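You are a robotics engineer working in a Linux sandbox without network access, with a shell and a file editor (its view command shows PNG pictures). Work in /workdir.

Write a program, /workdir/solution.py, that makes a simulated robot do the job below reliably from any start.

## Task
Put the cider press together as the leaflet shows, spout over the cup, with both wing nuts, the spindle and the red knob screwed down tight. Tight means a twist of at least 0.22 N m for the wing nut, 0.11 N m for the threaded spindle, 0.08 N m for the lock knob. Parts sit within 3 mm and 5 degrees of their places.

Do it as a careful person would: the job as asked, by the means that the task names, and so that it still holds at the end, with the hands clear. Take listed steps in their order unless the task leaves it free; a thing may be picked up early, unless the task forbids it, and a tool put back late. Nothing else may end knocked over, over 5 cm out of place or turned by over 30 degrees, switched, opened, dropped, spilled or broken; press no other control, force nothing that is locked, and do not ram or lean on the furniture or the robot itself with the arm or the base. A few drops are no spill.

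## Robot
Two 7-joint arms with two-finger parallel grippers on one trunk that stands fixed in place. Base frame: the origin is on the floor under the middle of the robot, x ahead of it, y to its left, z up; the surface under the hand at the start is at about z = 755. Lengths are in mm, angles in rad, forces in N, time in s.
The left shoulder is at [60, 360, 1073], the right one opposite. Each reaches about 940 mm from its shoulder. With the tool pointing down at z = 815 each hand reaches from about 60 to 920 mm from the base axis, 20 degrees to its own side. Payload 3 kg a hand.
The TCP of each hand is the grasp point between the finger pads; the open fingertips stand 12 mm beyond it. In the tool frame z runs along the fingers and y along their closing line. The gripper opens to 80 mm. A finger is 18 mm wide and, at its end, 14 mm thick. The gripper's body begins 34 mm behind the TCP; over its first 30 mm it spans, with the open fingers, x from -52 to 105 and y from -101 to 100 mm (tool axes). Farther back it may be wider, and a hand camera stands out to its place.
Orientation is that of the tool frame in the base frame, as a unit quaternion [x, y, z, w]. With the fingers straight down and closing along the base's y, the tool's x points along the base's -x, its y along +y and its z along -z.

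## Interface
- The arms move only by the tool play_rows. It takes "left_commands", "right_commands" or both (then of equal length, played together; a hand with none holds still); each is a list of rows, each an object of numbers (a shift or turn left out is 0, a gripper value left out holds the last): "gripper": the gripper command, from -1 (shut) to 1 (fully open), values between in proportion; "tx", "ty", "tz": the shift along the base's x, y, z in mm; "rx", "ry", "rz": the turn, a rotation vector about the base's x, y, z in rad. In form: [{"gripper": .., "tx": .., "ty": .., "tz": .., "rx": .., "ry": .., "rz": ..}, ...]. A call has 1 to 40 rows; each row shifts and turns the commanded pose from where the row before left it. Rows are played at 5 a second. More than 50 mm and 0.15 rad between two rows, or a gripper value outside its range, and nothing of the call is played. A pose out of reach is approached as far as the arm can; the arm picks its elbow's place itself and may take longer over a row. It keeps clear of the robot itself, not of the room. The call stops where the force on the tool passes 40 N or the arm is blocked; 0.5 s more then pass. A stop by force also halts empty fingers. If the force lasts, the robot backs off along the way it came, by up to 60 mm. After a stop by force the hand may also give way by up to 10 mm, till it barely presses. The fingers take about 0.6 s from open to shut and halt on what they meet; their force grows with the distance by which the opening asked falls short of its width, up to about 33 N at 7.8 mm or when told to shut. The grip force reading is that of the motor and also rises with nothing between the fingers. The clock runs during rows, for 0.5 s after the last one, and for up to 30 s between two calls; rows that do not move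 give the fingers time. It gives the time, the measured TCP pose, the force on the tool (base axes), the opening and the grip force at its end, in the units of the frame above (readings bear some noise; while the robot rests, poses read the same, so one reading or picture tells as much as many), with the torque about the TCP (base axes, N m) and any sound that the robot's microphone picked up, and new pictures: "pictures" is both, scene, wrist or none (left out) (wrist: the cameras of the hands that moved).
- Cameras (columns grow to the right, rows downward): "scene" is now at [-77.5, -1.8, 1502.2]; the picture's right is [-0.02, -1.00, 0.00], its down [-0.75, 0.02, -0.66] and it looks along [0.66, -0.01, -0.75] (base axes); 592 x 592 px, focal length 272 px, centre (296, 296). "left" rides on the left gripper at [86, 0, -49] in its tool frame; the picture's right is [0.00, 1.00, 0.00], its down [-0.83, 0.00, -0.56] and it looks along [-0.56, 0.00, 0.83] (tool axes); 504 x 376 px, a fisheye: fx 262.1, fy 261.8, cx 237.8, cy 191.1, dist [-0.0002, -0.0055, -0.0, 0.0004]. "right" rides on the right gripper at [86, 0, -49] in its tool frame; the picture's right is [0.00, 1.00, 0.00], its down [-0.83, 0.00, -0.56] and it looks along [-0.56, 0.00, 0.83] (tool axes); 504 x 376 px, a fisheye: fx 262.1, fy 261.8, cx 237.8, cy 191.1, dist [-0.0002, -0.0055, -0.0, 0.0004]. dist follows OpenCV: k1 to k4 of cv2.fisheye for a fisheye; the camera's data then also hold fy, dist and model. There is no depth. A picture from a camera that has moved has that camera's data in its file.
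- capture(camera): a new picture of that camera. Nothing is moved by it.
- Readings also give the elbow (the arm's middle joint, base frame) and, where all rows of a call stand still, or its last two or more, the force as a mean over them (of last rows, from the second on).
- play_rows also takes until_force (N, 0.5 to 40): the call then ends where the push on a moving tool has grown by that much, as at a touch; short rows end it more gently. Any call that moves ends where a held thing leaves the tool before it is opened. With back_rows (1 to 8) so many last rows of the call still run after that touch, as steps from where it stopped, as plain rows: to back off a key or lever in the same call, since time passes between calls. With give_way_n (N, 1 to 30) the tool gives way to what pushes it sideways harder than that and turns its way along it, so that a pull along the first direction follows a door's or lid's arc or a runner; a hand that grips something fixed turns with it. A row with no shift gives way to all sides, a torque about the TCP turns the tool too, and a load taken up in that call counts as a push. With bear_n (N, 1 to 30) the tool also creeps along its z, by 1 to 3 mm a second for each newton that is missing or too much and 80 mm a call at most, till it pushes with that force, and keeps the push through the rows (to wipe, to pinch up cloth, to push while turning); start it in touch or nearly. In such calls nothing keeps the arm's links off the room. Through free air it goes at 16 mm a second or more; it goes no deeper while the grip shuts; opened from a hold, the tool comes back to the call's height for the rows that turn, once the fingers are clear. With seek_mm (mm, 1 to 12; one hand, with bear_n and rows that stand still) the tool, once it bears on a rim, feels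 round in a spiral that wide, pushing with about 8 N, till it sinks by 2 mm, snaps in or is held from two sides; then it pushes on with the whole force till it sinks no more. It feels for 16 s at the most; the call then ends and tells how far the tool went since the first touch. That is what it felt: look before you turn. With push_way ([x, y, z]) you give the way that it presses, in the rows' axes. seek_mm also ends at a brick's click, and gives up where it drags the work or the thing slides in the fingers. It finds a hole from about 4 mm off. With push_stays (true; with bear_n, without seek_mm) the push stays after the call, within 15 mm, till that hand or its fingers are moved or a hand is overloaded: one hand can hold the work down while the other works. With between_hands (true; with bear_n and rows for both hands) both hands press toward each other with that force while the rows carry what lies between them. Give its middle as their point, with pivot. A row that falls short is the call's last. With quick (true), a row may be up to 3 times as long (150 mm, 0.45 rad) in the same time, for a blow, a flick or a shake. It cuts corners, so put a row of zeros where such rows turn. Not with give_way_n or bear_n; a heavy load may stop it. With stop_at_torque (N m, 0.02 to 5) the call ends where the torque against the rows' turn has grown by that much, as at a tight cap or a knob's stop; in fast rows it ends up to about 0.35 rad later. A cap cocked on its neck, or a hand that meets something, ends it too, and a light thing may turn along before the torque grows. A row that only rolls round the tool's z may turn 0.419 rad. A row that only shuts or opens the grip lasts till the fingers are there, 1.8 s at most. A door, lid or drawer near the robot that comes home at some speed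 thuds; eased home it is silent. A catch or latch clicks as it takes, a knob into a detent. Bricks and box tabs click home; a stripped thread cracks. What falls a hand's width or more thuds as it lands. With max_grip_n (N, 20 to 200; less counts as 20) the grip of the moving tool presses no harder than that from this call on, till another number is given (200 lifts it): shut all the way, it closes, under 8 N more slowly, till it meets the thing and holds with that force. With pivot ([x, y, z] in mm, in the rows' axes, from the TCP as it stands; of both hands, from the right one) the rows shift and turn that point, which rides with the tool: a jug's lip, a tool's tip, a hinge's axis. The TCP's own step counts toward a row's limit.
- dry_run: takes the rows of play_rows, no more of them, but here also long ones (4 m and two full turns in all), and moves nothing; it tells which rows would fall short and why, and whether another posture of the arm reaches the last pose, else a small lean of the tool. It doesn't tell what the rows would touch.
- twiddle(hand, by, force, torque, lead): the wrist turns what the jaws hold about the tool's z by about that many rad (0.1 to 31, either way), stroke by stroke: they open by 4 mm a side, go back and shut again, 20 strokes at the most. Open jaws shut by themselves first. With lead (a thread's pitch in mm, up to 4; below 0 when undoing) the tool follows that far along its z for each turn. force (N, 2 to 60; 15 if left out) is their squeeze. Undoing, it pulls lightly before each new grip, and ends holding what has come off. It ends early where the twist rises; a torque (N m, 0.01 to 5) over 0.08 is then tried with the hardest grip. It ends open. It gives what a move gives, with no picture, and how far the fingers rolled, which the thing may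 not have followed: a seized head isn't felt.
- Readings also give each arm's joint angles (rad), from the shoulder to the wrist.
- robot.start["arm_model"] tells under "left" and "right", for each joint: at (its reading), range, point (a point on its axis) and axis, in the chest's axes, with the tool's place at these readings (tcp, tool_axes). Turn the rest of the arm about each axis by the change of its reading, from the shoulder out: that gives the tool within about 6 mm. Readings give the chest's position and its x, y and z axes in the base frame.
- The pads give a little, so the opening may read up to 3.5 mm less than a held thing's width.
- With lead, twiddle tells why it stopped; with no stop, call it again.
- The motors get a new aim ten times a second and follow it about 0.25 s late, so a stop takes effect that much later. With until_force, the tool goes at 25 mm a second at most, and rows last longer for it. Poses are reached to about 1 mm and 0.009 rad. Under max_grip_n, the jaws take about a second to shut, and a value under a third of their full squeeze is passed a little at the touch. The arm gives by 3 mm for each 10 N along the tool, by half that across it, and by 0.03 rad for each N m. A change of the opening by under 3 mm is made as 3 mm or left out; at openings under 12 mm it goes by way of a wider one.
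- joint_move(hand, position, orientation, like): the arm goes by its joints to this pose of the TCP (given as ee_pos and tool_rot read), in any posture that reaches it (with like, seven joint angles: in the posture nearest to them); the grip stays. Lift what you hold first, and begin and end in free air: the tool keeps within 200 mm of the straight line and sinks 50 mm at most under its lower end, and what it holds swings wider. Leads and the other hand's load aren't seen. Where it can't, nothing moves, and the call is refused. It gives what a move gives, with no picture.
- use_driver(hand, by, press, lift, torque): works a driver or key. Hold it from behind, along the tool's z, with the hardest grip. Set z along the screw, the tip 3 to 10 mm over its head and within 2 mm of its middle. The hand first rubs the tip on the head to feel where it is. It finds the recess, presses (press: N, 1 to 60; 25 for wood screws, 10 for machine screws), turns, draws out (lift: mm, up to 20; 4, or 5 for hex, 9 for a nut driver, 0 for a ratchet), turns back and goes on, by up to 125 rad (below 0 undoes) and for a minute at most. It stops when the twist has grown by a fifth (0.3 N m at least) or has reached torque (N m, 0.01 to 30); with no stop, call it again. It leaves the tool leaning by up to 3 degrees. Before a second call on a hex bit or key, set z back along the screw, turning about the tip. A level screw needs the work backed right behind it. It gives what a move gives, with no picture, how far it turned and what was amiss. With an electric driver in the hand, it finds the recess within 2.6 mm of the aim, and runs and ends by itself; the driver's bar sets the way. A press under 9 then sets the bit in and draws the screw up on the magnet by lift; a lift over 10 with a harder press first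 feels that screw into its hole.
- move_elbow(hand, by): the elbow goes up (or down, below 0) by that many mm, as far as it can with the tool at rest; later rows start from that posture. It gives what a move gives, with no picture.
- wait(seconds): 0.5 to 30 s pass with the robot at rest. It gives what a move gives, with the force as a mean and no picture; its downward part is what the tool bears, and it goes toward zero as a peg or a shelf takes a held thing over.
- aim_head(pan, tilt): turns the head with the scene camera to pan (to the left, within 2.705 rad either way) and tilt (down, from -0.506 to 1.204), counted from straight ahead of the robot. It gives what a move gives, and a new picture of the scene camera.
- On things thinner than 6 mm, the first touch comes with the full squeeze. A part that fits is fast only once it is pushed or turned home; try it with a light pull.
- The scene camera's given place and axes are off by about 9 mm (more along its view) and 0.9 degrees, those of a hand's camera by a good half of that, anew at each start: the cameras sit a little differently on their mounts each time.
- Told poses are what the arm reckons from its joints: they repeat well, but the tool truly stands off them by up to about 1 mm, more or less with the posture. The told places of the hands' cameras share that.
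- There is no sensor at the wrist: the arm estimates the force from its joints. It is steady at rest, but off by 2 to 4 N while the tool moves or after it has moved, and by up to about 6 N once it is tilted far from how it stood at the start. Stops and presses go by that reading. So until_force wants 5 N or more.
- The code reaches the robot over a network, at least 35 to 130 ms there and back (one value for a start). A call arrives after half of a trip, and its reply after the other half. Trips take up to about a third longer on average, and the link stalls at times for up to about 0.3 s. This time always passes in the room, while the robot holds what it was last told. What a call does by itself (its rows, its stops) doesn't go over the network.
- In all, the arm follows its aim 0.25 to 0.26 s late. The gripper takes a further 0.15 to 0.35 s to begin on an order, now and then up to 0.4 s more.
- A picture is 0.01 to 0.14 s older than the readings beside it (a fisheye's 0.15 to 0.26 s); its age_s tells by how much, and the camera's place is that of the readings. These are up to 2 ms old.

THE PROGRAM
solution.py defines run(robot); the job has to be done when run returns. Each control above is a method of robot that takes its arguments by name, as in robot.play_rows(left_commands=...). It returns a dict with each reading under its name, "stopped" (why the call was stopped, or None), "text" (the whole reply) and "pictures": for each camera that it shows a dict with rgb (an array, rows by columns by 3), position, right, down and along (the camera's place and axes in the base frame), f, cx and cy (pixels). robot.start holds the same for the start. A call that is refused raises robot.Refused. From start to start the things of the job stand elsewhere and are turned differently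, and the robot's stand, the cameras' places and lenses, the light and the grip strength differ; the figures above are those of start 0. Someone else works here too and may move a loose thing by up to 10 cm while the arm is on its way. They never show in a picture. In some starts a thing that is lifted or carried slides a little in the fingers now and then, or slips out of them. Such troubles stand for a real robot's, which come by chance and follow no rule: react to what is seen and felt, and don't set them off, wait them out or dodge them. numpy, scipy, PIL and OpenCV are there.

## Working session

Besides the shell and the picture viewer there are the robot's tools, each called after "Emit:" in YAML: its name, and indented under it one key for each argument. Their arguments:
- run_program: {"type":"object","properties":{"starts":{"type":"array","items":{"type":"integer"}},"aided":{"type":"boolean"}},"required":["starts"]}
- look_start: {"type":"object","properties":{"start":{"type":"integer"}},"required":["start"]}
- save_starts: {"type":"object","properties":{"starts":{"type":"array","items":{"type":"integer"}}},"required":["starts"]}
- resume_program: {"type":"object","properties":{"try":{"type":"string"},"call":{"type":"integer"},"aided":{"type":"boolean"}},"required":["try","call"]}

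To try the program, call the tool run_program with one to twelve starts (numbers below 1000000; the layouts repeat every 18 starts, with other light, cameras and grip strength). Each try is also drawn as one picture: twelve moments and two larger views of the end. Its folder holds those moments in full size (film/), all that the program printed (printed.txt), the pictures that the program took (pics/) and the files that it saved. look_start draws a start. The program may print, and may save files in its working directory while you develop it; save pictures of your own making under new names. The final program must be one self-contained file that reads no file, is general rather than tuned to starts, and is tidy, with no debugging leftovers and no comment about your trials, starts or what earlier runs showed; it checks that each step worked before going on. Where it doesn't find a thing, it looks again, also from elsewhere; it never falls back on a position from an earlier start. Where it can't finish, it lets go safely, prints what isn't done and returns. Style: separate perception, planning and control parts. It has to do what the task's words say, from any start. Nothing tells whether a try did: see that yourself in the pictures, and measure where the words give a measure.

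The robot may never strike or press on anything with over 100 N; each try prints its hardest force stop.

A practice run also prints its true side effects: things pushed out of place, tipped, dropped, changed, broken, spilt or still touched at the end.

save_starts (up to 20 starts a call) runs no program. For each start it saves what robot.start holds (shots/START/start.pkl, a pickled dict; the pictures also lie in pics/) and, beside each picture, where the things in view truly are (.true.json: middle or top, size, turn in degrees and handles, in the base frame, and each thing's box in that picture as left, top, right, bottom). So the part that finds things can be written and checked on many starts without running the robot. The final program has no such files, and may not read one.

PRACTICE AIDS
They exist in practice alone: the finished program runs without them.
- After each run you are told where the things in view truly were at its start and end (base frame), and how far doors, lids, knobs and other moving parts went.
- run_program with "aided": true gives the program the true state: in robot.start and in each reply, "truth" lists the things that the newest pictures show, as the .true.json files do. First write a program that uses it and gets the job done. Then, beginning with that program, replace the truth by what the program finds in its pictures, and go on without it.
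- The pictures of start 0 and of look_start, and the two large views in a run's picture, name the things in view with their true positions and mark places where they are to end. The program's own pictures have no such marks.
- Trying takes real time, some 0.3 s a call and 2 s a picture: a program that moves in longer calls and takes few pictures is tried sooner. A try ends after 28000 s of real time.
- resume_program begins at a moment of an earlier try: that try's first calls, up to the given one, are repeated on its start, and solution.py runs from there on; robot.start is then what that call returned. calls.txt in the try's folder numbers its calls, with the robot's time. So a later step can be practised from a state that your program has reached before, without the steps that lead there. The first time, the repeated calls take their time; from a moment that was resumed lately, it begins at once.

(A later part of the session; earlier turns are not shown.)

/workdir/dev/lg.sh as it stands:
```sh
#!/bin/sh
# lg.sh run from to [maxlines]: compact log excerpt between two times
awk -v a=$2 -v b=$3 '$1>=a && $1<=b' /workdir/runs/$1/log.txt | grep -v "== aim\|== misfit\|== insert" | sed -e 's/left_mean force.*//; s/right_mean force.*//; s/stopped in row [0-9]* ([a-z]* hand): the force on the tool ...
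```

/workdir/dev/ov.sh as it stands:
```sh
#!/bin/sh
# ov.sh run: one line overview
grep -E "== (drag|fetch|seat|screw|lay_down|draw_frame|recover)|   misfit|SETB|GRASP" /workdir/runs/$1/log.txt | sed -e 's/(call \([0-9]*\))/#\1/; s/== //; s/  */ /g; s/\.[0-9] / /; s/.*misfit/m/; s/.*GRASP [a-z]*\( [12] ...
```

```bash
cd /workdir; cat src/b_models.py src/c3_search.py
```

```text
# ======================================================================================
# Models: the parts (origin on the axis at the underside, z up) and the hand
# ======================================================================================

def ring_of(mesh, count):
    return [mesh.at(turn(Z, k * 2 * np.pi / count)) for k in range(count)]


def arc(x, y, radius, first, last, count):
    return [(x + radius * np.cos(a), y + radius * np.sin(a)) for a in np.linspace(first, last, count)]


POST_Y, SHOULDER_Z, STUD_TOP = 100.0, 190.0, 221.0
BEAM_TOP, BUSH_TOP = 22.0, 29.2
PRESS_HEIGHT = 245.0
CUP_X = -90.2
BOARD_HALF, BOARD_THICK = np.array([135.0, 400.0]), 12.0
TABLE_Z = 755.0
FRAME_ON_BOARD = np.array([35.5, 0.0, 0.0])
STAND_AT, STAND_TOP = (20.0, -185.0), 64.0
PLATE = [(52.5, -51), (52.5, 51), (26, 117), (12, 122), (-12, 122), (-26, 117)]

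SHAPES = {
    "board": Shape(box(-135, 135, -400.3, 400.3, -9, -2.2, "board"), spacing=20),
    "stands": Shape(
        *[tube(6.6, 13.8, low, high, "board", 16).at(shift(*STAND_AT)) for low, high in ((0, 10.5), (56, STAND_TOP))],
        box(31, 38.6, -190.7, -179.3, 0, STAND_TOP - 0.1, "board"),
        tube(21.2, 23.5, 0, 20, "board").at(shift(-85, 255)),
        *[rod(2.8, 0, 8, "board", 12).at(shift(x, y)) for x, y in ((-85, -120), (-85, -200), (-95, -290))]),
    "frame": Shape(
        prism(PLATE + [(-x, -y) for x, y in PLATE], 0, 10.9, "paint"),
        prism([(-45, -32.8), (-45, 32.8), (-105, 32.8), (-114.4, 30.5), (-121, 23.7), (-122.9, 14.1), (-122.9, -3),
               (-120, -15.3), (-112.9, -24.9), (-103.3, -31.2), (-92, -32.8)], 0, 10.4, "paint"),
        tube(26.7, 30.1, 5.1, 14.9, "paint").at(shift(CUP_X)),
        lathe([(0, 5), (42.5, 5), (28, 29), (28, 56), (54.2, 56), (54.2, 67.5), (0, 67.5)], "paint", 32),
        box(-20.6, 20.6, -20.6, 20.6, 67, 67.6, "paint"),
        *ring_of(rod(12.7, 5, 19.8, "paint", 16).at(shift(0, POST_Y)), 2),
        *ring_of(lathe([(0, 15), (6.8, 15), (6.8, SHOULDER_Z), (3.7, SHOULDER_Z), (3.7, STUD_TOP), (0, STUD_TOP)],
                       "steel", 16).at(shift(0, POST_Y)), 2)),
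    "cup": Shape(
        lathe([(0, 0), (22.5, 0), (25, 2.5), (25, 39.9), (21.5, 39.9), (21.5, 4.6), (0, 4.6)], "enamel", 32),
        spacing=3),
    "strainer": Shape(
        lathe([(0, 0), (5.8, 1), (13, 6), (20, 18), (27.7, 18), (27.7, 26.1), (20.2, 26.1), (19, 18), (12, 7.5),
               (0, 3)], "steel", 32), spacing=2.5),
    "pan": Shape(
        lathe([(0, 7.3), (59.8, 7.3), (59.8, 25.3), (56.3, 25.3), (56.3, 10.4), (0, 10.4)], "steel", 32),
        box(-20, 20, -20, 20, 0, 7.5, "steel"),
        box(-87.1, -55, -11.2, 11.2, 7.3, 9, "steel"),
        *[box(-87.1, -58, y - 0.6, y + 0.6, 9, 25.3, "steel") for y in (-10.6, 10.6)],
        *ring_of(box(47, 53, -2.8, 2.8, 9.9, 16, "steel").at(turn(Z, 45 * DEG)), 4)),
    "cage": Shape(
        lathe([(0, 0), (44.7, 0), (45.5, 74.8), (38.4, 74.8), (38.4, 51.3), (0, 51.3)], "oak", 32),
        *[tube(44, 45.9, low, low + 8.8, "iron", 32) for low in (9.5, 54.6)]),
    "disc": Shape(
        rod(36.8, 0, 10, "beech", 32),
        lathe([(0, 9), (16.8, 9), (16.8, 10.6), (12.8, 12.3), (12.8, 36), (0, 36)], "iron"), spacing=3),
    "beam": Shape(
        box(-17.9, 17.9, -121.9, 121.9, 0, BEAM_TOP, "beech"),
        tube(6.3, 14.6, 21, BUSH_TOP, "brass"),
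        *ring_of(rod(4.5, 21, BEAM_TOP + 0.1, "iron", 16).at(shift(0, POST_Y)), 2)),
    "nut": Shape(
        tube(4.3, 8, 0, 10.6, "brass", 16),
        *ring_of(prism([(7.4, 2.3), (12.5, 2.3), (20.5, 12.1), (19.9, 18.1), (17.4, 20.8), (12.1, 19.5), (7.4, 10.3)],
                       -1.2, 1.2, "brass").at(turn(X, 90 * DEG)), 2), spacing=1.6),
    "spindle": Shape(
        lathe([(0, 0), (3.5, 0), (5.3, 2.1), (5.3, 60.5), (0, 60.5)], "thread", 16),
        lathe([(0, 60.2), (13, 60.2), (13, 78.2), (4.6, 78.2), (4.6, 90), (3.2, 90), (3.2, 99.5), (0, 99.5)],
              "nickel", 16), spacing=2.2),
    "wheel": Shape(
        lathe(arc(41.9, 5.9, 5.9, -np.pi, np.pi, 11), "iron", 32),
        tube(5.5, 12.8, 0, 11.8, "iron"),
        *ring_of(box(8, 40, -3.2, 3.2, 2.5, 9.3, "iron"), 3), spacing=3),
    "knob": Shape(
        lathe([(0, 0), (8.5, 0), (8.5, 12.4), (11.5, 12.4), (14.9, 14), (14.9, 24.3), (12.8, 27.3), (7, 29.3), (0, 30)],
              "red"), spacing=2),
}

# The turn about z after which a part looks the same again (0: any turn).
PERIODS = {"board": 2 * np.pi, "frame": 2 * np.pi, "pan": 2 * np.pi, "beam": np.pi, "nut": np.pi,
           "wheel": 2 * np.pi / 3}


@dataclass
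class Seat:
    """Where a part belongs on its host."""
    host: str
    place: tuple
    lead_in: float  # how far the part slides in after it has first met the press
    period: float = 0.0  # of the turns about z at which it fits (0: at any)
    pitch: float = 0.0  # of its thread, if it is screwed on
    travel: float = 0.0  # how far the thread then draws it down


# In the leaflet's order.
SEATS = {
    "cup": Seat("frame", (CUP_X, 0, 11.5), 2),
    "strainer": Seat("cup", (0, 0, 22), 18),
    "pan": Seat("frame", (0, 0, 61.8), 7, period=2 * np.pi),
    "cage": Seat("pan", (0, 0, 10.7), 15),
    "disc": Seat("cage", (0, 0, 53.5), 22),
    "beam": Seat("frame", (0, 0, SHOULDER_Z), 31, period=np.pi),
    "nut 1": Seat("frame", (0, -POST_Y, SHOULDER_Z + BEAM_TOP), 1.5, pitch=1.25, travel=7.5),
    "nut 2": Seat("frame", (0, POST_Y, SHOULDER_Z + BEAM_TOP), 1.5, pitch=1.25, travel=7.5),
    "spindle": Seat("beam", (0, 0, -25.5), 45, pitch=1.75, travel=10),
    "wheel": Seat("beam", (0, 0, 53), 21),
    "knob": Seat("beam", (0, 0, 65.4), 2, pitch=1.25, travel=7.4),
}


@dataclass
class Grip:
    """A way to hold a part: the pads meet it about `contact`, closing along an axis that `spins` turn about z."""
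    contact: tuple
    closing: np.ndarray
    width: float
    spins: tuple  # in degrees, as are the next two
    give: float  # how far a spin may be altered to make the closing axis level
    most_lean: int  # of the fingers from the part's axis, about the closing axis
    inset: float = 5.0  # of the contact beyond the TCP
    play: float = 15.0  # added to the width for going on and off


ROUND = tuple(range(0, 180, 15))
GRIPS = {
    "frame": Grip((CUP_X, 0, 6), Y, 65.6, (0,), 0, 30, 5, 13),
    "cup": Grip((0, 0, 26), Y, 50, ROUND, 90, 90),
    "strainer": Grip((0, 0, 22.5), Y, 55.4, ROUND, 90, 90, 6),
    "pan": Grip((58, 0, 19), X, 4.5, (0, 20, -20, 70, -70, 90, -90, 110, -110, 118, -118, 153, -153), 0, 20, 6, 18),
    "cage": Grip((42, 0, 63), X, 7.5, tuple(range(0, 360, 15)), 90, 30, 4, 19),
    "disc": Grip((0, 0, 27), Y, 25.6, ROUND, 90, 70),
    "beam": Grip((0, 0, 11), X, 35.8, (0,), 0, 40, 3),
    "nut": Grip((0, 0, 14.5), X, 40.5, (0,), 35, 120, 4, 11),
    "spindle": Grip((0, 0, 69), Y, 26, ROUND, 90, 110, 3),
    "wheel": Grip((17.5, 0, 6), X, 60.6, (0, 120, 240), 0, 20, 7, 10),
    "knob": Grip((0, 0, 19.5), Y, 29.8, ROUND, 90, 110, 4),
}


@dataclass
class Turning:
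    """How the fingers screw a part down from above."""
    height: float  # of the TCP over the part's underside
    width: float
    opening: float  # for turning back
    stroke: float
    twist: float  # by which the torque reading grows when the part is tight, in N m


TURNINGS = {
    "nut": Turning(16, 16, 50, np.pi, 0.55),
    "spindle": Turning(75, 26, 36, 4.6, 0.17),
    "knob": Turning(23, 29.8, 40, 4.6, 0.17),
}


def kind_of(name):
    return name.split()[0]


def shape_of(name):
    return SHAPES[kind_of(name)]


CAMERA_ON_TOOL = pose_of(Rotation.from_rotvec([-0.4677, -0.4679, 1.5199]).as_matrix(), (86, 0, -49))
WIDE_OPEN = 80.0


def hand_boxes(opening):
    """The hand as boxes (low corner, high corner) in the tool frame; the first four are the fingers."""
    y = opening / 2
    return np.array([
        [(-9, y, -7), (9, y + 14, 12)], [(-9, -y - 14, -7), (9, -y, 12)],
        [(-10.5, y + 5, -34), (10.5, y + 25, -7)], [(-10.5, -y - 25, -34), (10.5, -y - 5, -7)],
        [(-20.5, -102, -50), (20.5, 102, -34)], [(-25, -102, -68), (25, 102, -50)], [(-30, -102, -150), (30, 102, -68)],
        [(-52, -19, -92), (-25, 19, -48)], [(72, -15, -76), (106, 15, -39)], [(25, -6, -92), (76, 6, -56)],
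        [(-44, -44, -200), (44, 44, -90)]], float)


def finger_shape(opening):
    """What the hand's camera sees of the fingers."""
    side = turn(Z, 90 * DEG) @ turn(X, 90 * DEG)
    finger = [box(-9, 9, 0, 8.9, -5.4, 9.8, "pad"),
              prism([(8.9, -5.4), (14, -5.4), (13.8, 9.2), (8.9, 9.2)], -9.5, 9.5, "hand").at(side),
              prism([(8.9, -5.4), (15.5, -20.1), (24, -20.1), (14, -5.4)], -10, 10, "hand").at(side)]
    return Shape(*[m for mesh in finger for m in ring_of(mesh.at(shift(0, opening / 2)), 2)], spacing=10)


def hand_shape(opening):
    """What hides things from the hand's camera."""
    y = opening / 2
    finger = [box(-9.8, 9.8, y - 0.3, y + 15, -6.3, 11, "hand"), box(-11, 11, y + 7, y + 27, -36, -6, "hand")]
    return Shape(*[m for mesh in finger for m in ring_of(mesh, 2)], box(-24, 24, -103, 103, -100, -32, "hand"),
                 spacing=30)


# ======================================================================================
# Perception: searching for a part by its colours and its outline
# ======================================================================================

WORK_AREA = np.array([(x, y, -BOARD_THICK) for x in np.linspace(-190, 230, 9) for y in np.linspace(-520, 520, 21)])


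def bodies_of(things, without=()):
    return [(shape_of(name), pose) for name, pose in things.items() if name not in ("board", *without)]


class View:
    """A picture as evidence for one shape, given the other things that are known."""

    def __init__(self, picture, shape, things, without):
        self.picture, self.shape, self.others = picture, shape, bodies_of(things, without)
        cells = tint_cells(picture.tints - picture.mount.white)
        rivals = backdrop_likelihood(cells, ~self._mask([(things["board"], WORK_AREA)]))
        floor = np.full(cells.shape, -1.6)
        for material in TINTS:
            mask = self._mask([(pose, points) for shape, pose in self.others
                               for made_of, points in shape.pieces if made_of == material])
            rivals[mask] += LIKELIHOODS[material][cells[mask]]
            floor[mask] = -0.4
        free = picture.inside(np.indices(cells.shape)[::-1].transpose(1, 2, 0), 1)
        free &= ~self._mask([(pose, points) for shape, pose in picture.blockers for _, points in shape.pieces])
        self.odds = [(np.clip(np.log(LIKELIHOODS[material][cells] / rivals + 1e-3), floor, 2.0) * free)
                     .astype(np.float32) for material in self.shape.palette]
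        self.any_odds = np.max(self.odds, axis=0)

    def _mask(self, pieces):
        """The pixels within the hull of any of the (pose, points) pieces."""
        mask = np.zeros(self.picture.size[::-1], np.uint8)
        for pose, points in pieces:
            local = carry(inverse(self.picture.pose) @ pose, points)
            local = local[local[:, 2] > 0]
            if len(local) > 2:
                cv2.fillConvexPoly(mask, cv2.convexHull(np.rint(self.picture.image_of(local)).astype(np.int32)), 1)
        return mask > 0

    def colour_scores(self, rotations, middles, cell):
        """Log odds, in mm^2 of silhouette, for the shape's middle at each place (rows) in each attitude (columns)."""
        shape, picture = self.shape, self.picture
        anchor = middles.mean(0)
        chosen = np.random.default_rng(0).permutation(len(shape.points))[:int(3 * shape.area / cell ** 2)]
        points = (shape.points[chosen] - shape.middle) @ rotations.transpose(0, 2, 1) + anchor
        local = carry(inverse(picture.pose), points)
        pitch = cell * picture.focal[0] / norm(anchor - picture.eye)
        spots = np.rint((picture.image_of(local) - picture.project(anchor)) / pitch).astype(int)
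        half = min(abs(spots).max(), 30)
        spots = np.clip(spots, -half, half) + half
        far_first = np.argsort(-norm(local), axis=1)
        spots = np.take_along_axis(spots[..., 1] * (2 * half + 1) + spots[..., 0], far_first, 1)
        templates = np.full((len(rotations), (2 * half + 1) ** 2), -1)
        np.put_along_axis(templates, spots, shape.point_colours[chosen][far_first], 1)
        grid = (np.indices((2 * half + 1,) * 2)[::-1].reshape(2, -1).T - half) * pitch
        pixels = picture.project(middles)[:, None] + grid
        scores = 0
        for k, odds in enumerate(self.odds):
            patches = picture.sample(pixels, cv2.GaussianBlur(odds, (0, 0), 0.35 * pitch))
            scores = scores + patches @ (templates == k).T.astype(np.float32)
        return scores * cell ** 2

    def agreement(self, pose):
        """Mean colour odds of the visible surface, mean match of the visible edges, and the two amounts seen."""
        shape, picture = self.shape, self.picture
        chosen = np.random.default_rng(0).permutation(len(shape.points))[:900]
        points = carry(pose, shape.points[chosen])
        normals = shape.normals[shape.point_faces[chosen]] @ pose[:3, :3].T
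        facing = (normals * unit(picture.eye - points)).sum(1)
        keep = np.flatnonzero((facing > 0) & picture.inside(picture.project(points)))
        bodies = [(shape, pose), *picture.blockers, *self.others]
        keep = keep[~hidden(points[keep] + 0.15 * normals[keep], picture.eye, bodies)]
        edges = visible_edges(shape, pose, picture, bodies[1:])
        if len(edges.points) < 8:
            return np.zeros(4)
        odds = picture.sample(picture.project(points)[None], np.dstack(self.odds)).reshape(len(points), -1)
        colour = odds[keep, shape.point_colours[chosen[keep]]] @ facing[keep] / (facing[keep].sum() + 1e-6)
        offset, clear = nearest_edges(picture, *edge_normals(picture, pose, edges), 3.0, self.any_odds, edges.rim)
        weights = np.where(edges.rim, 1.0, 0.6)
        met = np.average(clear * np.exp(-0.5 * (offset / 1.1) ** 2), weights=weights)
        spacing = 2.5 * norm(carry(pose, shape.middle) - picture.eye) / picture.focal[0]
        return np.array([colour, met, facing[keep].sum() / len(chosen) * 4, weights.sum() * spacing / shape.radius / 9])


def views_of(name, pictures, things):
    return [View(picture, shape_of(name), things, [name]) for picture in pictures]


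@dataclass
class Match:
    """A fitted pose with the evidence for it."""
    pose: np.ndarray
    colour: float
    edges: float
    seen: float
    score: float

    @property
    def sound(self):
        return self.seen > 0.25 and self.edges > (0.23 if self.colour > 1.2 else 0.3) and self.colour > 0.2


def match_of(views, pose):
    colour, edges, area, length = np.array([view.agreement(pose) for view in views]).T
    return Match(pose, colour @ area / max(area.sum(), 1e-6), edges @ length / max(length.sum(), 1e-6), area.max(),
                 (colour @ area + 3 * (edges - 0.25) @ length) / len(views))


def attitudes(kind, most_tilt):
    """Rotations that cover the attitudes of a part up to a tilt, leaving out those that look the same."""
    step = np.clip(9 / SHAPES[kind].radius, 0.1 if most_tilt < 1 else 0.2, 0.36)
    period = PERIODS.get(kind, 0)
    spins = np.linspace(0, period, int(period / step) + 1, endpoint=False)
    angles = [(azimuth, tilt, spin - azimuth) for tilt in np.linspace(0, most_tilt, round(most_tilt / step) + 1)
              for azimuth in np.linspace(0, 2 * np.pi, int(2 * np.pi * np.sin(tilt) / step) + 1, endpoint=False)
              for spin in spins]
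    return Rotation.from_euler("ZYZ", angles).as_matrix()


def difference(kind, a, b):
    """How far apart two poses of a part are: the middles in mm, and the attitudes in rad."""
    middle = SHAPES[kind].middle
    angle = angle_between(a[:3, 2], b[:3, 2])
    if kind in PERIODS:
        angle = max(angle, abs(wrapped(yaw_of(inverse(a) @ aligning(b[:3, 2], a[:3, 2]) @ b), PERIODS[kind])))
    return norm(carry(a, middle) - carry(b, middle)), angle


def best_poses(kind, scores, rotations, middles, count):
    """The best few poses of a table of scores that differ in attitude."""
    rows, poses = scores.argmax(0), []
    tops = scores.max(0)
    for k in np.argsort(-tops)[:200]:
        pose = pose_of(rotations[k], middles[rows[k]]) @ shift(*-SHAPES[kind].middle)
        if len(poses) == count or (poses and tops[k] < 0.6 * tops.max()):
            break
        if all(difference(kind, pose, other)[1] > 0.55 for other in poses):
            poses.append(pose)
    return poses


def cell_of(shape):
    return float(np.clip(shape.radius / 11, 2.5, 9))


def likely_places(views, board, near, span, count):
    """Places where the views agree on a patch of the shape's colours, best first."""
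    shape = views[0].shape
    size = np.sqrt(shape.area) / 4
    shares = np.bincount(shape.point_colours) / len(shape.points)
    offsets = np.arange(-span[0], span[0] + 1, 6), np.arange(-span[1], span[1] + 1, 6)
    heights = np.r_[0:60:12, 60:160:25] - 4.0
    grid = np.stack(np.meshgrid(heights, *offsets, indexing="ij")[::-1], -1)[..., [1, 0, 2]]
    grid = carry(board, grid + carry(inverse(board), near) * (1, 1, 0))
    volume = 0
    for view in views:
        pixels = view.picture.project(grid).reshape(-1, grid.shape[2], 2)
        odds = np.log(np.tensordot(np.sqrt(shares), np.exp(view.odds), 1) / np.sqrt(shares).sum())
        volume = volume + view.picture.sample(pixels, odds).reshape(grid.shape[:3]) / len(views)
    volume = np.array([cv2.GaussianBlur(level, (0, 0), size / 10) - 0.6 * cv2.GaussianBlur(level, (0, 0), size / 3)
                       for level in volume])
    volume -= 0.004 * heights[:, None, None]
    places = []
    for _ in range(count):
        best = np.unravel_index(volume.argmax(), volume.shape)
        if volume[best] > 0:
            places.append(grid[best])
            volume[:, norm((grid[0] - grid[best])[..., :2]) < max(shape.radius, 30)] = -np.inf
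    return places


def search_at(kind, views, place, table, most_tilt):
    """Rough poses of a part whose middle is near a place, and the best one's colour score."""
    shape = SHAPES[kind]
    cell = cell_of(shape)
    rotations = attitudes(kind, most_tilt)
    across = np.arange(-6, 7) * cell
    heights = np.unique(np.maximum(place[2] + np.arange(-3, 5) * 1.5 * cell, table + 4))
    middles = np.array([(place[0] + x, place[1] + y, z) for x in across for y in across for z in heights])
    scores = sum(view.colour_scores(rotations, middles, cell) for view in views) / len(views) / (shape.area / 4)
    lowest = middles[:, 2:] + (rotations[:, 2] @ (shape.hull - shape.middle).T).min(1) - table
    scores -= 0.05 * np.maximum(-lowest - cell, 0) + 0.003 * np.maximum(lowest - 25, 0)
    return best_poses(kind, scores, rotations, middles, 5), scores.max()


def refine(views, poses, spread, basis=None):
    """The best match that a fit from one of the rough poses gives."""
    shape, pictures, others = views[0].shape, [view.picture for view in views], views[0].others
    wide = cell_of(shape) * 1.6 * max(p.focal[0] / norm(p.eye - carry(poses[0], shape.middle)) for p in pictures)
    matches = []
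    for pose in poses:
        guess = Guess(shape, pose, spread, basis, odds={view.picture: view.any_odds for view in views})
        fit([guess], pictures, np.geomspace(np.clip(wide, 4, 12), 2, 4), others, most=120)
        matches.append(match_of(views, guess.pose))
    return max(matches, key=lambda match: match.score)


def grounded(shape, pose, board):
    """The pose moved onto the table or the board, if it lies about on one of them."""
    hull = carry(inverse(board) @ pose, shape.hull)
    over_board = (abs(hull[:, :2]) < BOARD_HALF - 2).all(1)
    gap = (hull[:, 2] + BOARD_THICK * ~over_board).min()
    return moved(pose, -gap * Z) if -5 < gap < 1.2 else pose


def resting_tilt(shape, pose):
    """The tilt at which a part that is let go in this pose comes to rest on level ground."""
    hull = (shape.hull - shape.points.mean(0)) @ pose[:3, :3].T
    outward = unit(pose[:3, 2] * (1, 1, 0) + 1e-6 * X)
    changes = np.arange(-tilt_of(pose), np.pi - tilt_of(pose), 1 * DEG)
    heights = (np.outer(np.sin(changes), hull @ outward) - np.outer(np.cos(changes), hull[:, 2])).max(1)
    k = abs(changes).argmin()
    while heights[max(k - 1, 0):k + 2].min() < heights[k]:
        k = max(k - 1, 0) + heights[max(k - 1, 0):k + 2].argmin()
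    return tilt_of(pose) + changes[k]


def settle(views, match):
    """The match, or one with the tilt at which the part would rest, if that is about as good."""
    shape, pose = views[0].shape, match.pose
    outward, tilt = unit(pose[:3, 2] * (1, 1, 0) + 1e-6 * X), resting_tilt(shape, pose)
    basis = tool_pose(carry(pose, shape.middle), Z, np.cross(Z, outward))
    rested = basis @ turn(Y, tilt - tilt_of(pose)) @ inverse(basis) @ pose
    rival = refine(views, [rested], (4, 4, 4, 0.2 if np.sin(tilt) > 0.1 else 0.001, 0.001, 0.2), basis)
    return rival if rival.sound and rival.score > 0.94 * match.score else match


def find_part(name, pictures, things, near, span):
    """The best match for a part within (x, y) spans of a place, or None."""
    kind, shape, board = kind_of(name), shape_of(name), things["board"]
    views = views_of(name, pictures, things)
    places = []
    for place in likely_places(views, board, near, span, 5):
        seeing = [view for view in views if view.picture.inside(view.picture.project(place), 15)]
        places += [(place, sorted(seeing, key=lambda view: norm(view.picture.eye - place))[:4])] if seeing else []
    best = None
    for most_tilt, spread in ((0, 0.001), (np.pi, 0.3)):
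        found = [(*search_at(kind, seeing, place, board[2, 3] - BOARD_THICK, most_tilt), seeing)
                 for place, seeing in places]
        for poses, score, seeing in found:
            if score > max(0.6 * max(score for _, score, _ in found), 0):
                match = refine(seeing, poses, (6, 6, 6, spread, spread, 0.3))
                match = settle(seeing, match) if most_tilt and match.sound else match
                if match.sound and (best is None or match.score > best.score + 0.03 * most_tilt):
                    best = match
        if best and best.edges > 0.45 and shape.radius > 45 and kind != "spindle":
            break
    return best and replace(best, pose=grounded(shape, best.pose, board))


def track(name, pictures, things, spread, turns=(0,)):
    """The best match that fits from a thing's known pose give, with that turned about its axis by each of `turns`."""
    return refine(views_of(name, pictures, things), [things[name] @ turn(Z, angle) for angle in turns], spread)


def track_press(pictures, things, members, at):
    """The match for the frame with the parts that are on it, as one body; `at` is the place that matters most."""
    frame = things["frame"]
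    meshes = [mesh.at(inverse(frame) @ things[name]) for name in members for mesh in shape_of(name).meshes]
    views = [View(picture, Shape(*meshes, spacing=7), things, members) for picture in pictures]
    level = righted(frame, carry(inverse(frame), at))
    level[2, 3] = things["board"][2, 3]
    guess = Guess(views[0].shape, level, (2.5, 2.5, 0.6, 0.002, 0.002, 0.012), shift(*at),
                  odds={view.picture: view.any_odds for view in views})
    fit([guess], pictures, (8, 5, 3, 2, 1.5), views[0].others, most=700)
    return match_of(views, guess.pose)


def find_held(name, picture, things, expected):
    """The match for a part between the fingers, which may have slid or swung from its expected place in the tool."""
    kind, tool = kind_of(name), picture.tool
    (view,), shape = views_of(name, [picture], things), shape_of(name)
    pads = tool @ shift(0, 0, 3)
    spread = (2, 0.5, 2, 0.15 if kind == "nut" else 0.02, 0.1, 0.03)
    match = refine([view], [tool @ expected], spread, pads)
    angles = np.arange(-12, 13) * 7.5 * DEG
    swung = np.array([pads @ turn(Y, angle) @ shift(0, 0, -3) @ expected for angle in angles])
    centres = swung[:, :3, :3] @ shape.middle + swung[:, :3, 3]
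    cell = cell_of(shape)
    steps = np.arange(-1, 1.01, 0.1) * (14 + norm(centres[12] - pads[:3, 3]))
    middles = centres[12] + np.array([(x, 0, z) for x in steps for z in steps]) @ tool[:3, :3].T
    scores = view.colour_scores(swung[:, :3, :3], middles, cell) / (shape.area / 4)
    scores -= 0.002 * norm(middles[:, None] - centres) ** 2 + 0.1 * abs(angles)
    rival = refine([view], best_poses(kind, scores, swung[:, :3, :3], middles, 3), (4, 0.5, 4, *spread[3:]), pads)
    return rival if rival.score > match.score + 0.25 else match


def search_frame(views, board, near):
    """The rough pose of the frame, which stands on the board near a place."""
    places = [(near[0] + x, near[1] + y, board[2, 3] + SHAPES["frame"].middle[2])
              for x in (-80, 0, 80) for y in (-80, 0, 80)]
    found = [search_at("frame", views, place, board[2, 3] - BOARD_THICK, 0) for place in places]
    frame = max(found, key=lambda poses_and_score: poses_and_score[1])[0][0]
    return moved(frame, (board[2, 3] - frame[2, 3]) * Z)


def calibrate(pictures, board):
    """Sets a hand camera's mount by its pictures of board, frame and fingers; gives the poses of the two."""
    mount = pictures[0].mount
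    board = board_contrast(pictures, board[:3, 3], 60, 6, yaw_of(board) + np.arange(-4, 5) * DEG)[0]
    mount.white = board_tints(pictures, board)
    views = views_of("frame", pictures, {"board": board})
    frame = search_frame(views, board, board[:3, 3])
    level = (10, 10, 0.5, 0.001, 0.001, 0.1)
    guesses = [Guess(SHAPES["board"], board, level),
               Guess(SHAPES["frame"], frame, level, odds={view.picture: view.any_odds for view in views})]
    fit(guesses, pictures, (12, 9, 6, 4, 3, 2), mount=mount)
    fingers = [Guess(finger_shape(p.opening), p.tool, (0.3, 0.3, 0.3, 0.001, 0.001, 0.001), p.tool, p) for p in pictures]
    fit(guesses + fingers, pictures, (4, 3, 2, 1.5), mount=mount)
    return guesses[0].pose, match_of(views, guesses[1].pose)
```

```bash
cd /workdir; for n in 14 16 17 0; do echo "--- $n"; sh dev/ov.sh 031_start$n | cut -c1-1500; done; cat dev/v.py dev/lib.py
```

```text
--- 14
 46 fetch cup #29|G left cost3.3 [0 1 0] w50.0 o65.0| 94 SETBACK the cup has moved| 94 recover #40| 95 fetch cup #41|G left cost4.1 [0 1 0] w50.0 o65.0| 131 seat cup #67|m 0.4 0.7| 148 fetch strainer #85|G left cost4.2 [30 0 0] w55.5 o70.4| 170 seat strainer #103|m 0.7 0.5| 187 fetch pan #118|G left cost4.8 [ 0 1 -153] w3.9 o22.5| 211 seat pan #137|m 0.5 0.3| 226 fetch cage #153|G left cost3.3 [0 1 0] w8.5 o26.5| 250 seat cage #172|m 0.2 0.7| 264 fetch disc #184|G left cost4.1 [0 1 0] w25.7 o40.6| 288 seat disc #203|m 0.3 0.3| 302 fetch beam #215|G right cost3.5 [0 1 0] w35.8 o50.8| 329 seat beam #235| 334 SETBACK the press is not where it was| 334 recover #239| 352 seat beam #249| 362 SETBACK the press is not where it was| 362 recover #253| 380 seat beam #263| 391 SETBACK the press is not where it was| 391 recover #267| 410 lay_down beam #277| 427 fetch beam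 #283|G right cost3.8 [10 0 0] w35.8 o50.8| 452 SETBACK the fingers met something on the way to the beam| 452 recover #298| 454 fetch beam #301|G right cost4.7 [0 1 0] w35.8 o50.8| 468 SETBACK the beam has moved| 468 recover #312| 469 fetch beam #313|G right cost4.7 [-20 1 0] w35.8 o50.8| 493 seat beam #333| 499 SETBACK the press is not where it was| 499 recover #338| 517 seat beam #348| 529 SETBACK the press is not where it was| 529 recover #352| 547 seat beam #362| 558 SETBACK the press is not where it was| 558 recover #366| 577 lay_down beam #376| 594 fetch beam #382|G left cost3.9 [0 0 0] w35.8 o50.8| 614 SETBACK the 
--- 16
 49 fetch nut 2 #26|G None| 91 drag nut 2 #34| 121 fetch nut 2 #48|G None| 133 drag nut 2 #56| 166 fetch nut 2 #69|G right seat=False cost8.6 [ 3.1 19.2 15. 0. ] w11.0 o22.0| 196 lay_down nut 2 #90| 205 draw_frame #95| 221 draw_frame #109| 236 draw_frame #124| 251 fetch cup #139|G left cost3.2 [0 1 0] w50.0 o65.0| 281 seat cup #159|m 0.6 0.7| 294 fetch strainer #171|G left cost3.8 [30 0 0] w55.5 o70.4| 318 seat strainer #190|m 1.2 0.7| 332 fetch pan #202|G left cost4.5 [ 0 1 -153] w3.9 o22.5| 357 seat pan #222|m 0.4 0.3| 373 fetch cage #238|G left cost3.3 [0 1 0] w8.7 o26.5| 398 seat cage #257|m 1.2 0.8| 414 fetch disc #272|G left cost4.2 [0 1 0] w25.7 o40.6| 437 seat disc #291|m 0.3 0.3| 452 fetch beam #303|G right seat=False cost27.4 [ -2.3 111.7 30. 0. ] w3.1 o14.1| 492 SETBACK the fingers missed the beam| 492 recover #319| 495 fetch beam #322|G right cost3.7 [0 1 0] w35.8 o50.8| 517 seat beam #340| 521 SETBACK the press is not where it was| 521 recover #344| 541 seat beam #354| 552 SETBACK the press is not where it was| 552 recover #358| 571 seat beam #368| 582 SETBACK the press is not where it was| 582 recover #372| 601 lay_down beam #382| 623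 fetch beam #389|G left seat=False cost6.0 [5.5 0. 0. 0. ] w37.0 o48.0 out[[0.0, 0.0, 8.0], [0.0, 20.0, 0.0], [0.0, 0.0, 82.0]]| 656 SETBACK the beam has moved| 656 recover #405| 658 fetch beam #407|G left cost4.3 [0 0 0] w35.8 o50.8| 682 seat beam #426| 688 SETBACK the press is not where it was| 688 recover #430| 707 seat beam #440
--- 17
 52 fetch cup #26|G left cost3.4 [0 1 0] w50.0 o65.0| 110 seat cup #46|m 0.6 1.1| 121 fetch strainer #58|G left cost4.1 [30 0 0] w55.5 o70.4| 147 seat strainer #77|m 0.7 0.8| 167 fetch pan #96|G left cost4.6 [ 0 1 -153] w3.9 o22.5| 191 seat pan #115|m 0.6 0.9| 204 fetch cage #128|G left cost3.1 [0 1 0] w8.7 o26.5| 226 seat cage #147|m 0.6 0.7| 244 fetch disc #165|G left cost4.1 [0 1 0] w25.7 o40.6| 270 seat disc #184|m 0.6 0.8| 285 fetch beam #196|G right cost3.5 [0 1 0] w35.8 o50.8| 311 seat beam #216| 314 SETBACK the press is not where it was| 314 recover #220| 333 seat beam #230| 344 SETBACK the press is not where it was| 344 recover #234| 363 seat beam #244| 375 SETBACK the press is not where it was| 375 recover #248| 394 lay_down beam #258| 409 SETBACK a move was stopped: stopped (right hand): the force on the tool passed its limit at 40 N (the readings are from after the stop); the commanded pose is now the measured one| 409 recover #262| 409 lay_down beam #262| 415 SETBACK a move was stopped: stopped (right hand): the force on the tool passed its limit at 40 N (the readings are from after the stop); the commanded pose is now the measured one| 415 recover #264| 419 lay_down beam #267| 428 fetch beam #273|G left seat=False cost7.3 [4.3 0. 0. 0. ] w39.6 o50.6| 458 SETBACK the beam has moved| 458 recover #287| 460 fetch beam #289|G left seat=False cost7.0 [ 4.3 0. 15. 0. ] w39.9 o50.9| 485 SETBACK the beam has moved| 485 recover #303|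 487 fetch beam #305|G left seat=False 
--- 0
 51 fetch cup #26|G left cost4.3 [-10 1 0] w50.0 o65.0| 112 seat cup #47|m 1.1 0.2| 127 fetch strainer #60|G left cost4.5 [-20 1 0] w55.4 o70.4| 159 seat strainer #80|m 1.1 0.9| 179 fetch pan #99|G left cost4.8 [ 0 0 -20] w4.2 o22.5| 208 seat pan #119|m 1.6 0.7| 231 fetch cage #136|G left cost3.3 [0 0 0] w8.5 o26.5| 256 seat cage #155|m 1.5 0.5| 270 fetch disc #167|G left cost6.4 [-20 1 0] w25.7 o40.6| 299 seat disc #186|m 0.9 0.5| 314 fetch beam #198|G right cost3.7 [0 1 0] w35.8 o50.8| 339 seat beam #218| 344 SETBACK the press is not where it was| 344 recover #222| 363 seat beam #232| 374 SETBACK the press is not where it was| 374 recover #236| 392 seat beam #246| 402 SETBACK the press is not where it was| 402 recover #250| 420 lay_down beam #260| 436 fetch beam #266|G left seat=False cost6.5 [4.7 0. 0. 0. ] w41.4 o52.4| 473 lay_down beam #286| 479 fetch beam #290|G left seat=False cost7.0 [-1.4 0. 0. 0. ] w42.7 o53.7| 556 lay_down beam #326| 563 fetch beam #330|G left cost3.8 [10 0 0] w35.8 o50.8| 587 seat beam #349|m 1.3 0.6| 607 fetch nut 1 #368|G left seat=False cost7.1 [3.6 0. 0. 0. ] w12.8 o23.8| 653 lay_down nut 1 #391| 665 fetch nut 1 #396|G right cost6.6 [-90 1 0] w40.1 o51.5| 697 seat nut 1 #420|m 1.0 0.5| 714 screw nut 1 #436|m 0.8 0.3| 835 fetch nut 2 #514|G right seat=False cost5.1 [6.9 8.5 0. 0. ] w15.0 o26.0| 864 lay_down nut 2 #534| 874 fetch nut 2 #540|G left cost7.7 [90 0 0] w39.9 o51.5| 909 seat nut 2 #564| 930 SETBACK the nut 2 has slipped out| 930 recov
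import sys; sys.path.insert(0,'/workdir/dev')
from lib import *
# v.py size run:k[c] ...   (c = crop)
size=int(sys.argv[1]); ims=[];lab=[]
for a in sys.argv[2:]:
    if ':' in a: run,a=a.split(':'); run=glob.glob(f'/workdir/runs/{run.replace("/","_start")}')[0].split('/')[-1]; S=seen(run)
    k=int(a.rstrip('c')); B=entry_bodies(S,k)
    for p in seen_pics(run,S[k])[-2:]:
        ims.append(overlay(p,B,crop=len(B)-1 if a.endswith('c') and B else None,size=size,spacing=4,pad=30)); lab.append(f"{run[4:]} {k} {S[k]['name']}")
sheet(ims,max(1,1400//size),labels=lab)
import glob,pickle,sys,time,json,os
for _f in sorted(glob.glob('/workdir/src/*.py')):
    exec(compile(open(_f).read(),_f,'exec'))
np.set_printoptions(precision=2,suppress=True,linewidth=200)
def snaps(run):
    return [pickle.load(open(f,'rb')) for f in sorted(glob.glob(glob.glob(f'/workdir/runs/{run}*')[0]+'/snap_*.pkl'))]
def ortho(pic,plane,w,h,s,grid=10):
    "plane: pose; image x = plane x, image up = plane y"
    xs=(np.arange(int(w*s))+.5)/s-w/2; ys=h/2-(np.arange(int(h*s))+.5)/s
    P=np.stack(list(np.meshgrid(xs,ys))+[np.zeros((len(ys),len(xs)))],-1)
    uv=pic.project(carry(plane,P)).astype(np.float32)
    im=cv2.remap(pic.rgb,uv[...,0],uv[...,1],cv2.INTER_CUBIC)[...,::-1].copy()
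    im=(255*(im/255.)**.75).astype(np.uint8)
    if grid:
        for x in np.arange(-(w//2//grid)*grid,w/2,grid):
            for y in np.arange(-(h//2//grid)*grid,h/2,grid):
                cv2.circle(im,(int((x+w/2)*s),int((h/2-y)*s)),1 if (x or y) else 3,(255,255,0),-1)
    return im
def overlay(pic,bodies,sc=3,crop=None,pad=12,size=None,spacing=2.5):
    uvs=[]
    for i,(sh,T) in enumerate(bodies):
        p=visible_edges(sh,T,pic,pic.blockers+[b for j,b in enumerate(bodies) if j!=i],spacing=spacing,most=1500).points
        uvs.append(pic.project(carry(T,p)))
    uv=np.concatenate(uvs) if uvs else np.zeros((0,2))
    x0,y0,x1,y1=0,0,*pic.size
    if crop is not None and len(uvs[crop]):
        x0,y0=np.maximum(uvs[crop].min(0)-pad,0).astype(int); x1,y1=np.minimum(uvs[crop].max(0)+pad,pic.size).astype(int)
    if size: sc=size/max(x1-x0,y1-y0)
    im=cv2.resize(pic.rgb[y0:y1,x0:x1,::-1],None,fx=sc,fy=sc,interpolation=cv2.INTER_CUBIC)
    im=(255*(im/255.)**.75).astype(np.uint8)
    for u in uv:
        q=((u-(x0,y0)+.5)*sc-.5)
        cv2.circle(im,(int(round(q[0])),int(round(q[1]))),1 if sc>2.2 else 0,(0,255,0),-1)
    return im[::-1,::-1].copy() if pic.bend is not None else im
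def sheet(ims,cols,name='a.png',labels=None):
    H=max(i.shape[0] for i in ims);W=max(i.shape[1] for i in ims)
    ims=[cv2.copyMakeBorder(i,0,H-i.shape[0],0,W-i.shape[1],0) for i in ims]
    for k,i in enumerate(ims):
        if labels: cv2.putText(i,str(labels[k]),(3,14),0,0.5,(0,255,255),1)
    while len(ims)%cols: ims.append(np.zeros_like(ims[0]))
    cv2.imwrite('/workdir/tmp/'+name,np.vstack([np.hstack(ims[i:i+cols]) for i in range(0,len(ims),cols)]))
FRAMES=[(418,-20),(668,-120),(768,-20),(718,30),(718,-120),(768,30),(718,-120),(668,-20),(668,-70),(768,-20),(768,80),(618,-20),(718,30),(718,30),(668,-70),(668,-20),(718,-20),(618,80)]
def dataset(n):
    d=[x for x in glob.glob(f'/workdir/runs/02[23]_start{n}')][0]
    S=[pickle.load(open(f,'rb')) for f in sorted(glob.glob(d+'/snap_*.pkl'))]
    M={'left':Mount(),'right':Mount()}; P=[]; tr={}
    for s in S:
        p=Picture(s['pic'],M[s['hand']]); p.side=s['hand']; p.tag=s['tag']; p.tool=p.told@inverse(CAMERA_ON_TOOL); p.opening=s['read'][s['hand']+'_opening']
        p.blockers=[(hand_shape(p.opening),p.tool)]; P.append(p)
        for t in s['truth'] or []: tr[(t['name'],tuple(t['centre']))]=t
    return M,P,list(tr.values())
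RUNS=[0,1,2,4,5,6,7,8,10,12,13,14,15,16,17]
def loaded(n):
    cal=pickle.load(open('/workdir/tmp/cal.pkl','rb')); M,P,tr=dataset(n)
    for side in M: M[side].error=cal[n,side][0]
    return M,P,tr,pickle.load(open('/workdir/tmp/poses.pkl','rb'))[n]
def seen(run): return pickle.load(open(f'/workdir/runs/{run}/seen.pkl','rb'))
def seen_pics(run,e):
    P=[]
    for n,(err,white) in zip(e['pics'],e['mounts']):
        s=pickle.load(open(f'/workdir/runs/{run}/snap_{n:03d}.pkl','rb')); m=Mount(); m.error,m.white=err,white
        p=Picture(s['pic'],m,s['opening']); p.truth=s['truth']; p.n=n; P.append(p)
    return P
def held_in(S,k):
    "the held body seen in the same picture as entry k"
    for e in S[max(k-3,0):k+1]:
        if e['label']=='held' and e['pics']==S[k]['pics']: return [(shape_of(e['name']),e['pose'])]
    return []
def entry_bodies(S,k):
    e=S[k]; T=e['things']
    if e['pose'] is None: return []
    if e['label']=='press': d=e['pose']@inverse(T['frame']); return [(shape_of(n),d@T[n]) for n in e['members']]+held_in(S,k)
    return [(shape_of(e['name']),e['pose'])]
```

```bash
cd /workdir; sh dev/lg.sh 031_start14 326 364 30; sh dev/lg.sh 031_start17 309 315 10;  sh dev/lg.sh 031_start0 338 345 10; for n in 0 1 2 3 6 9 10 13 14 16 17; do echo -n "$n: "; awk '/== seat beam/{f=1} /== (fetch|lay)/{f=0} f&&/press frame/{for(i=1;i<=NF;i++) if($i ~ /^e0/) printf "%s ",$i}' runs/031_start$n/log.txt | cut -c1-150; echo; done
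```

```text
 327.1 #232 play r -> [769.7 -340.3 788.8] F[0. 2.4 1.6] Tz0.03 o36.0 
 328.5 #233 play r [0. 0. 65.9] -> [769.4 -340.7 853.9] F[0.8 2.5 -2.] Tz-0.08 o36.0
 329.5 [93] held beam p[61] [769.4 -340.5 855.9] y-0.2 t0.6 c1.3 e0.66 s0.4 err[-0.6 -0.5 0.9] tilt0
 329.5 == seat beam (call 235)
 331.2 #236 join r -> [753.6 -201. 1039.2] F[-0.4 0.8 -1.5] Tz-0.1 o36.0
 333.0 #237 join r -> [699.7 -70.9 1025.9] F[1.3 1.3 -2.] Tz0.02 o36.0
 334.0 [94] held beam p[62] [700. -70.8 1027.4] y0.3 t0.2 c0.9 e0.68 s0.4 err[-0. 0.2 0.4] tilt0
 334.0 [95] press frame p[62] [665.5 -70.5 877.8] y0.2 t0.0 c0.0 e0.00 s0.0 err[-2.5 -0.5 0.8] tilt0
 334.0 SETBACK the press is not where it was
 334.0 == recover (call 239)
 337.2 #240 join r -> [380.1 -521.3 1130.6] F[-0.4 0.9 -1.6] Tz0.08 o36.0
 339.7 #241 join l -> [636.5 39.7 1092.4] F[-1.1 -0.2 -0.9] Tz0.06 o40.2
 344.2 #244 join l -> [719. -70.2 1121.1] F[0.3 -0.1 -1.3] Tz-0.07 o40.2
 351.2 #247 join l -> [589.7 -133.7 1092.1] F[0.1 -1.9 -1.8] Tz0.1 o40.2
 352.2 [96] press frame p[63, 64, 65] [733.8 -69.4 877.5] y-179.3 t0.0 c1.3 e0.50 s0.4 err[65.8 0.6 0.5] tilt0
 352.2 == seat beam (call 249)
 358.9 #250 join l -> [380.1 520.4 1130.4] F[-1.7 -0.4 -1.2] Tz0.04 o40.2
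 361.6 #251 join r -> [699.8 -70.4 1025.1] F[0.7 2.5 -1.1] Tz0.01 o36.0
 362.6 [97] held beam p[66] [699.3 -70.4 1026.9] y0.4 t0.0 c0.9 e0.67 s0.4 err[0.3 0.6 -0.1] tilt1
 362.6 [98] press frame p[66] [734.1 -69.5 877.8] y-179.3 t0.0 c-1.1 e0.01 s0.0 err[66.1 0.5 0.8] tilt0
 362.6 SETBACK the press is not where it was
 362.6 == recover (call 253)
 310.1 #214 play r [0. 0. 65.9] -> [719.5 -189.9 854.6] F[0.8 -0.8 -2.3] Tz0.05 o35.9
 311.1 [89] held beam p[56] [720.5 -192.2 856.3] y0.1 t0.5 c1.3 e0.60 s0.3 err[0.5 -1.2 0.3] tilt0
 311.1 == seat beam (call 216)
 312.7 #217 join r -> [707. -45.9 1036.8] F[0.2 -1.7 -0.5] Tz-0.21 o35.9
 313.8 #218 join r -> [649.6 82.9 1025.4] F[0.9 -1. -1.5] Tz0.12 o35.9
 314.9 [90] held beam p[57] [650.3 80.5 1026.1] y0.1 t0.3 c1.0 e0.66 s0.3 err[0.3 -1.5 0.1] tilt0
 314.9 [91] press frame p[57] [616.4 80.3 877.8] y0.0 t0.0 c0.0 e0.00 s0.0 err[-1.6 0.3 0.8] tilt0
 314.9 SETBACK the press is not where it was
 314.9 == recover (call 220)
 338.7 #216 play r [0. 0. 65.7] -> [519.2 -298.1 853.9] F[0.6 -0.4 1.1] Tz-0.05 o35.9
 339.8 [91] held beam p[55] [519.6 -296.3 854.6] y-0.0 t0.1 c1.3 e0.53 s0.3 err[-0.4 -5.3 -0.4] tilt0
 339.8 == seat beam (call 218)
 341.6 #219 join r -> [515.4 -155.8 1034.6] F[0. 0.3 -0.5] Tz-0.01 o35.9
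 343.6 #220 join r -> [451.2 -23.4 1026.6] F[-0.4 0.4 0.1] Tz-0.03 o35.9
 344.7 [92] held beam p[56] [451.2 -22.3 1027.3] y0.2 t0.3 c1.0 e0.55 s0.3 err[-0.8 -5.3 -0.7] tilt0
 344.7 [93] press frame p[56] [415.5 -20.4 877.7] y0.0 t0.0 c0.0 e0.00 s0.0 err[-2.5 -0.4 0.7] tilt0
 344.7 SETBACK the press is not where it was
 344.7 == recover (call 222)
0: e0.00 e0.58 e0.00 e0.58 e0.00 e0.57 e0.58 e0.63 e0.67 e0.60 e0.58 

1: e0.51 e0.49 e0.59 e0.63 e0.53 

2: e0.62 e0.47 e0.58 e0.52 e0.50 

3: e0.85 e0.72 e0.73 e0.62 

6: e0.42 e0.41 e0.51 

9: e0.82 e0.71 e0.54 

10: e0.63 e0.62 e0.60 e0.64 e0.62 

13: e0.69 e0.58 e0.54 

14: e0.00 e0.50 e0.01 e0.52 e0.01 e0.53 e0.09 e0.52 e0.08 e0.53 e0.08 e0.52 

16: e0.00 e0.63 e0.00 e0.62 e0.00 e0.63 e0.00 e0.60 e0.00 e0.58 e0.00 e0.59 e0.00 e0.60 e0.00 e0.59 e0.00 e0.61 e0.00 e0.59 e0.00 e0.59 e0.00 e0.59 e0.00 

17: e0.00 e0.47 e0.00 e0.49 e0.00 e0.49 
```

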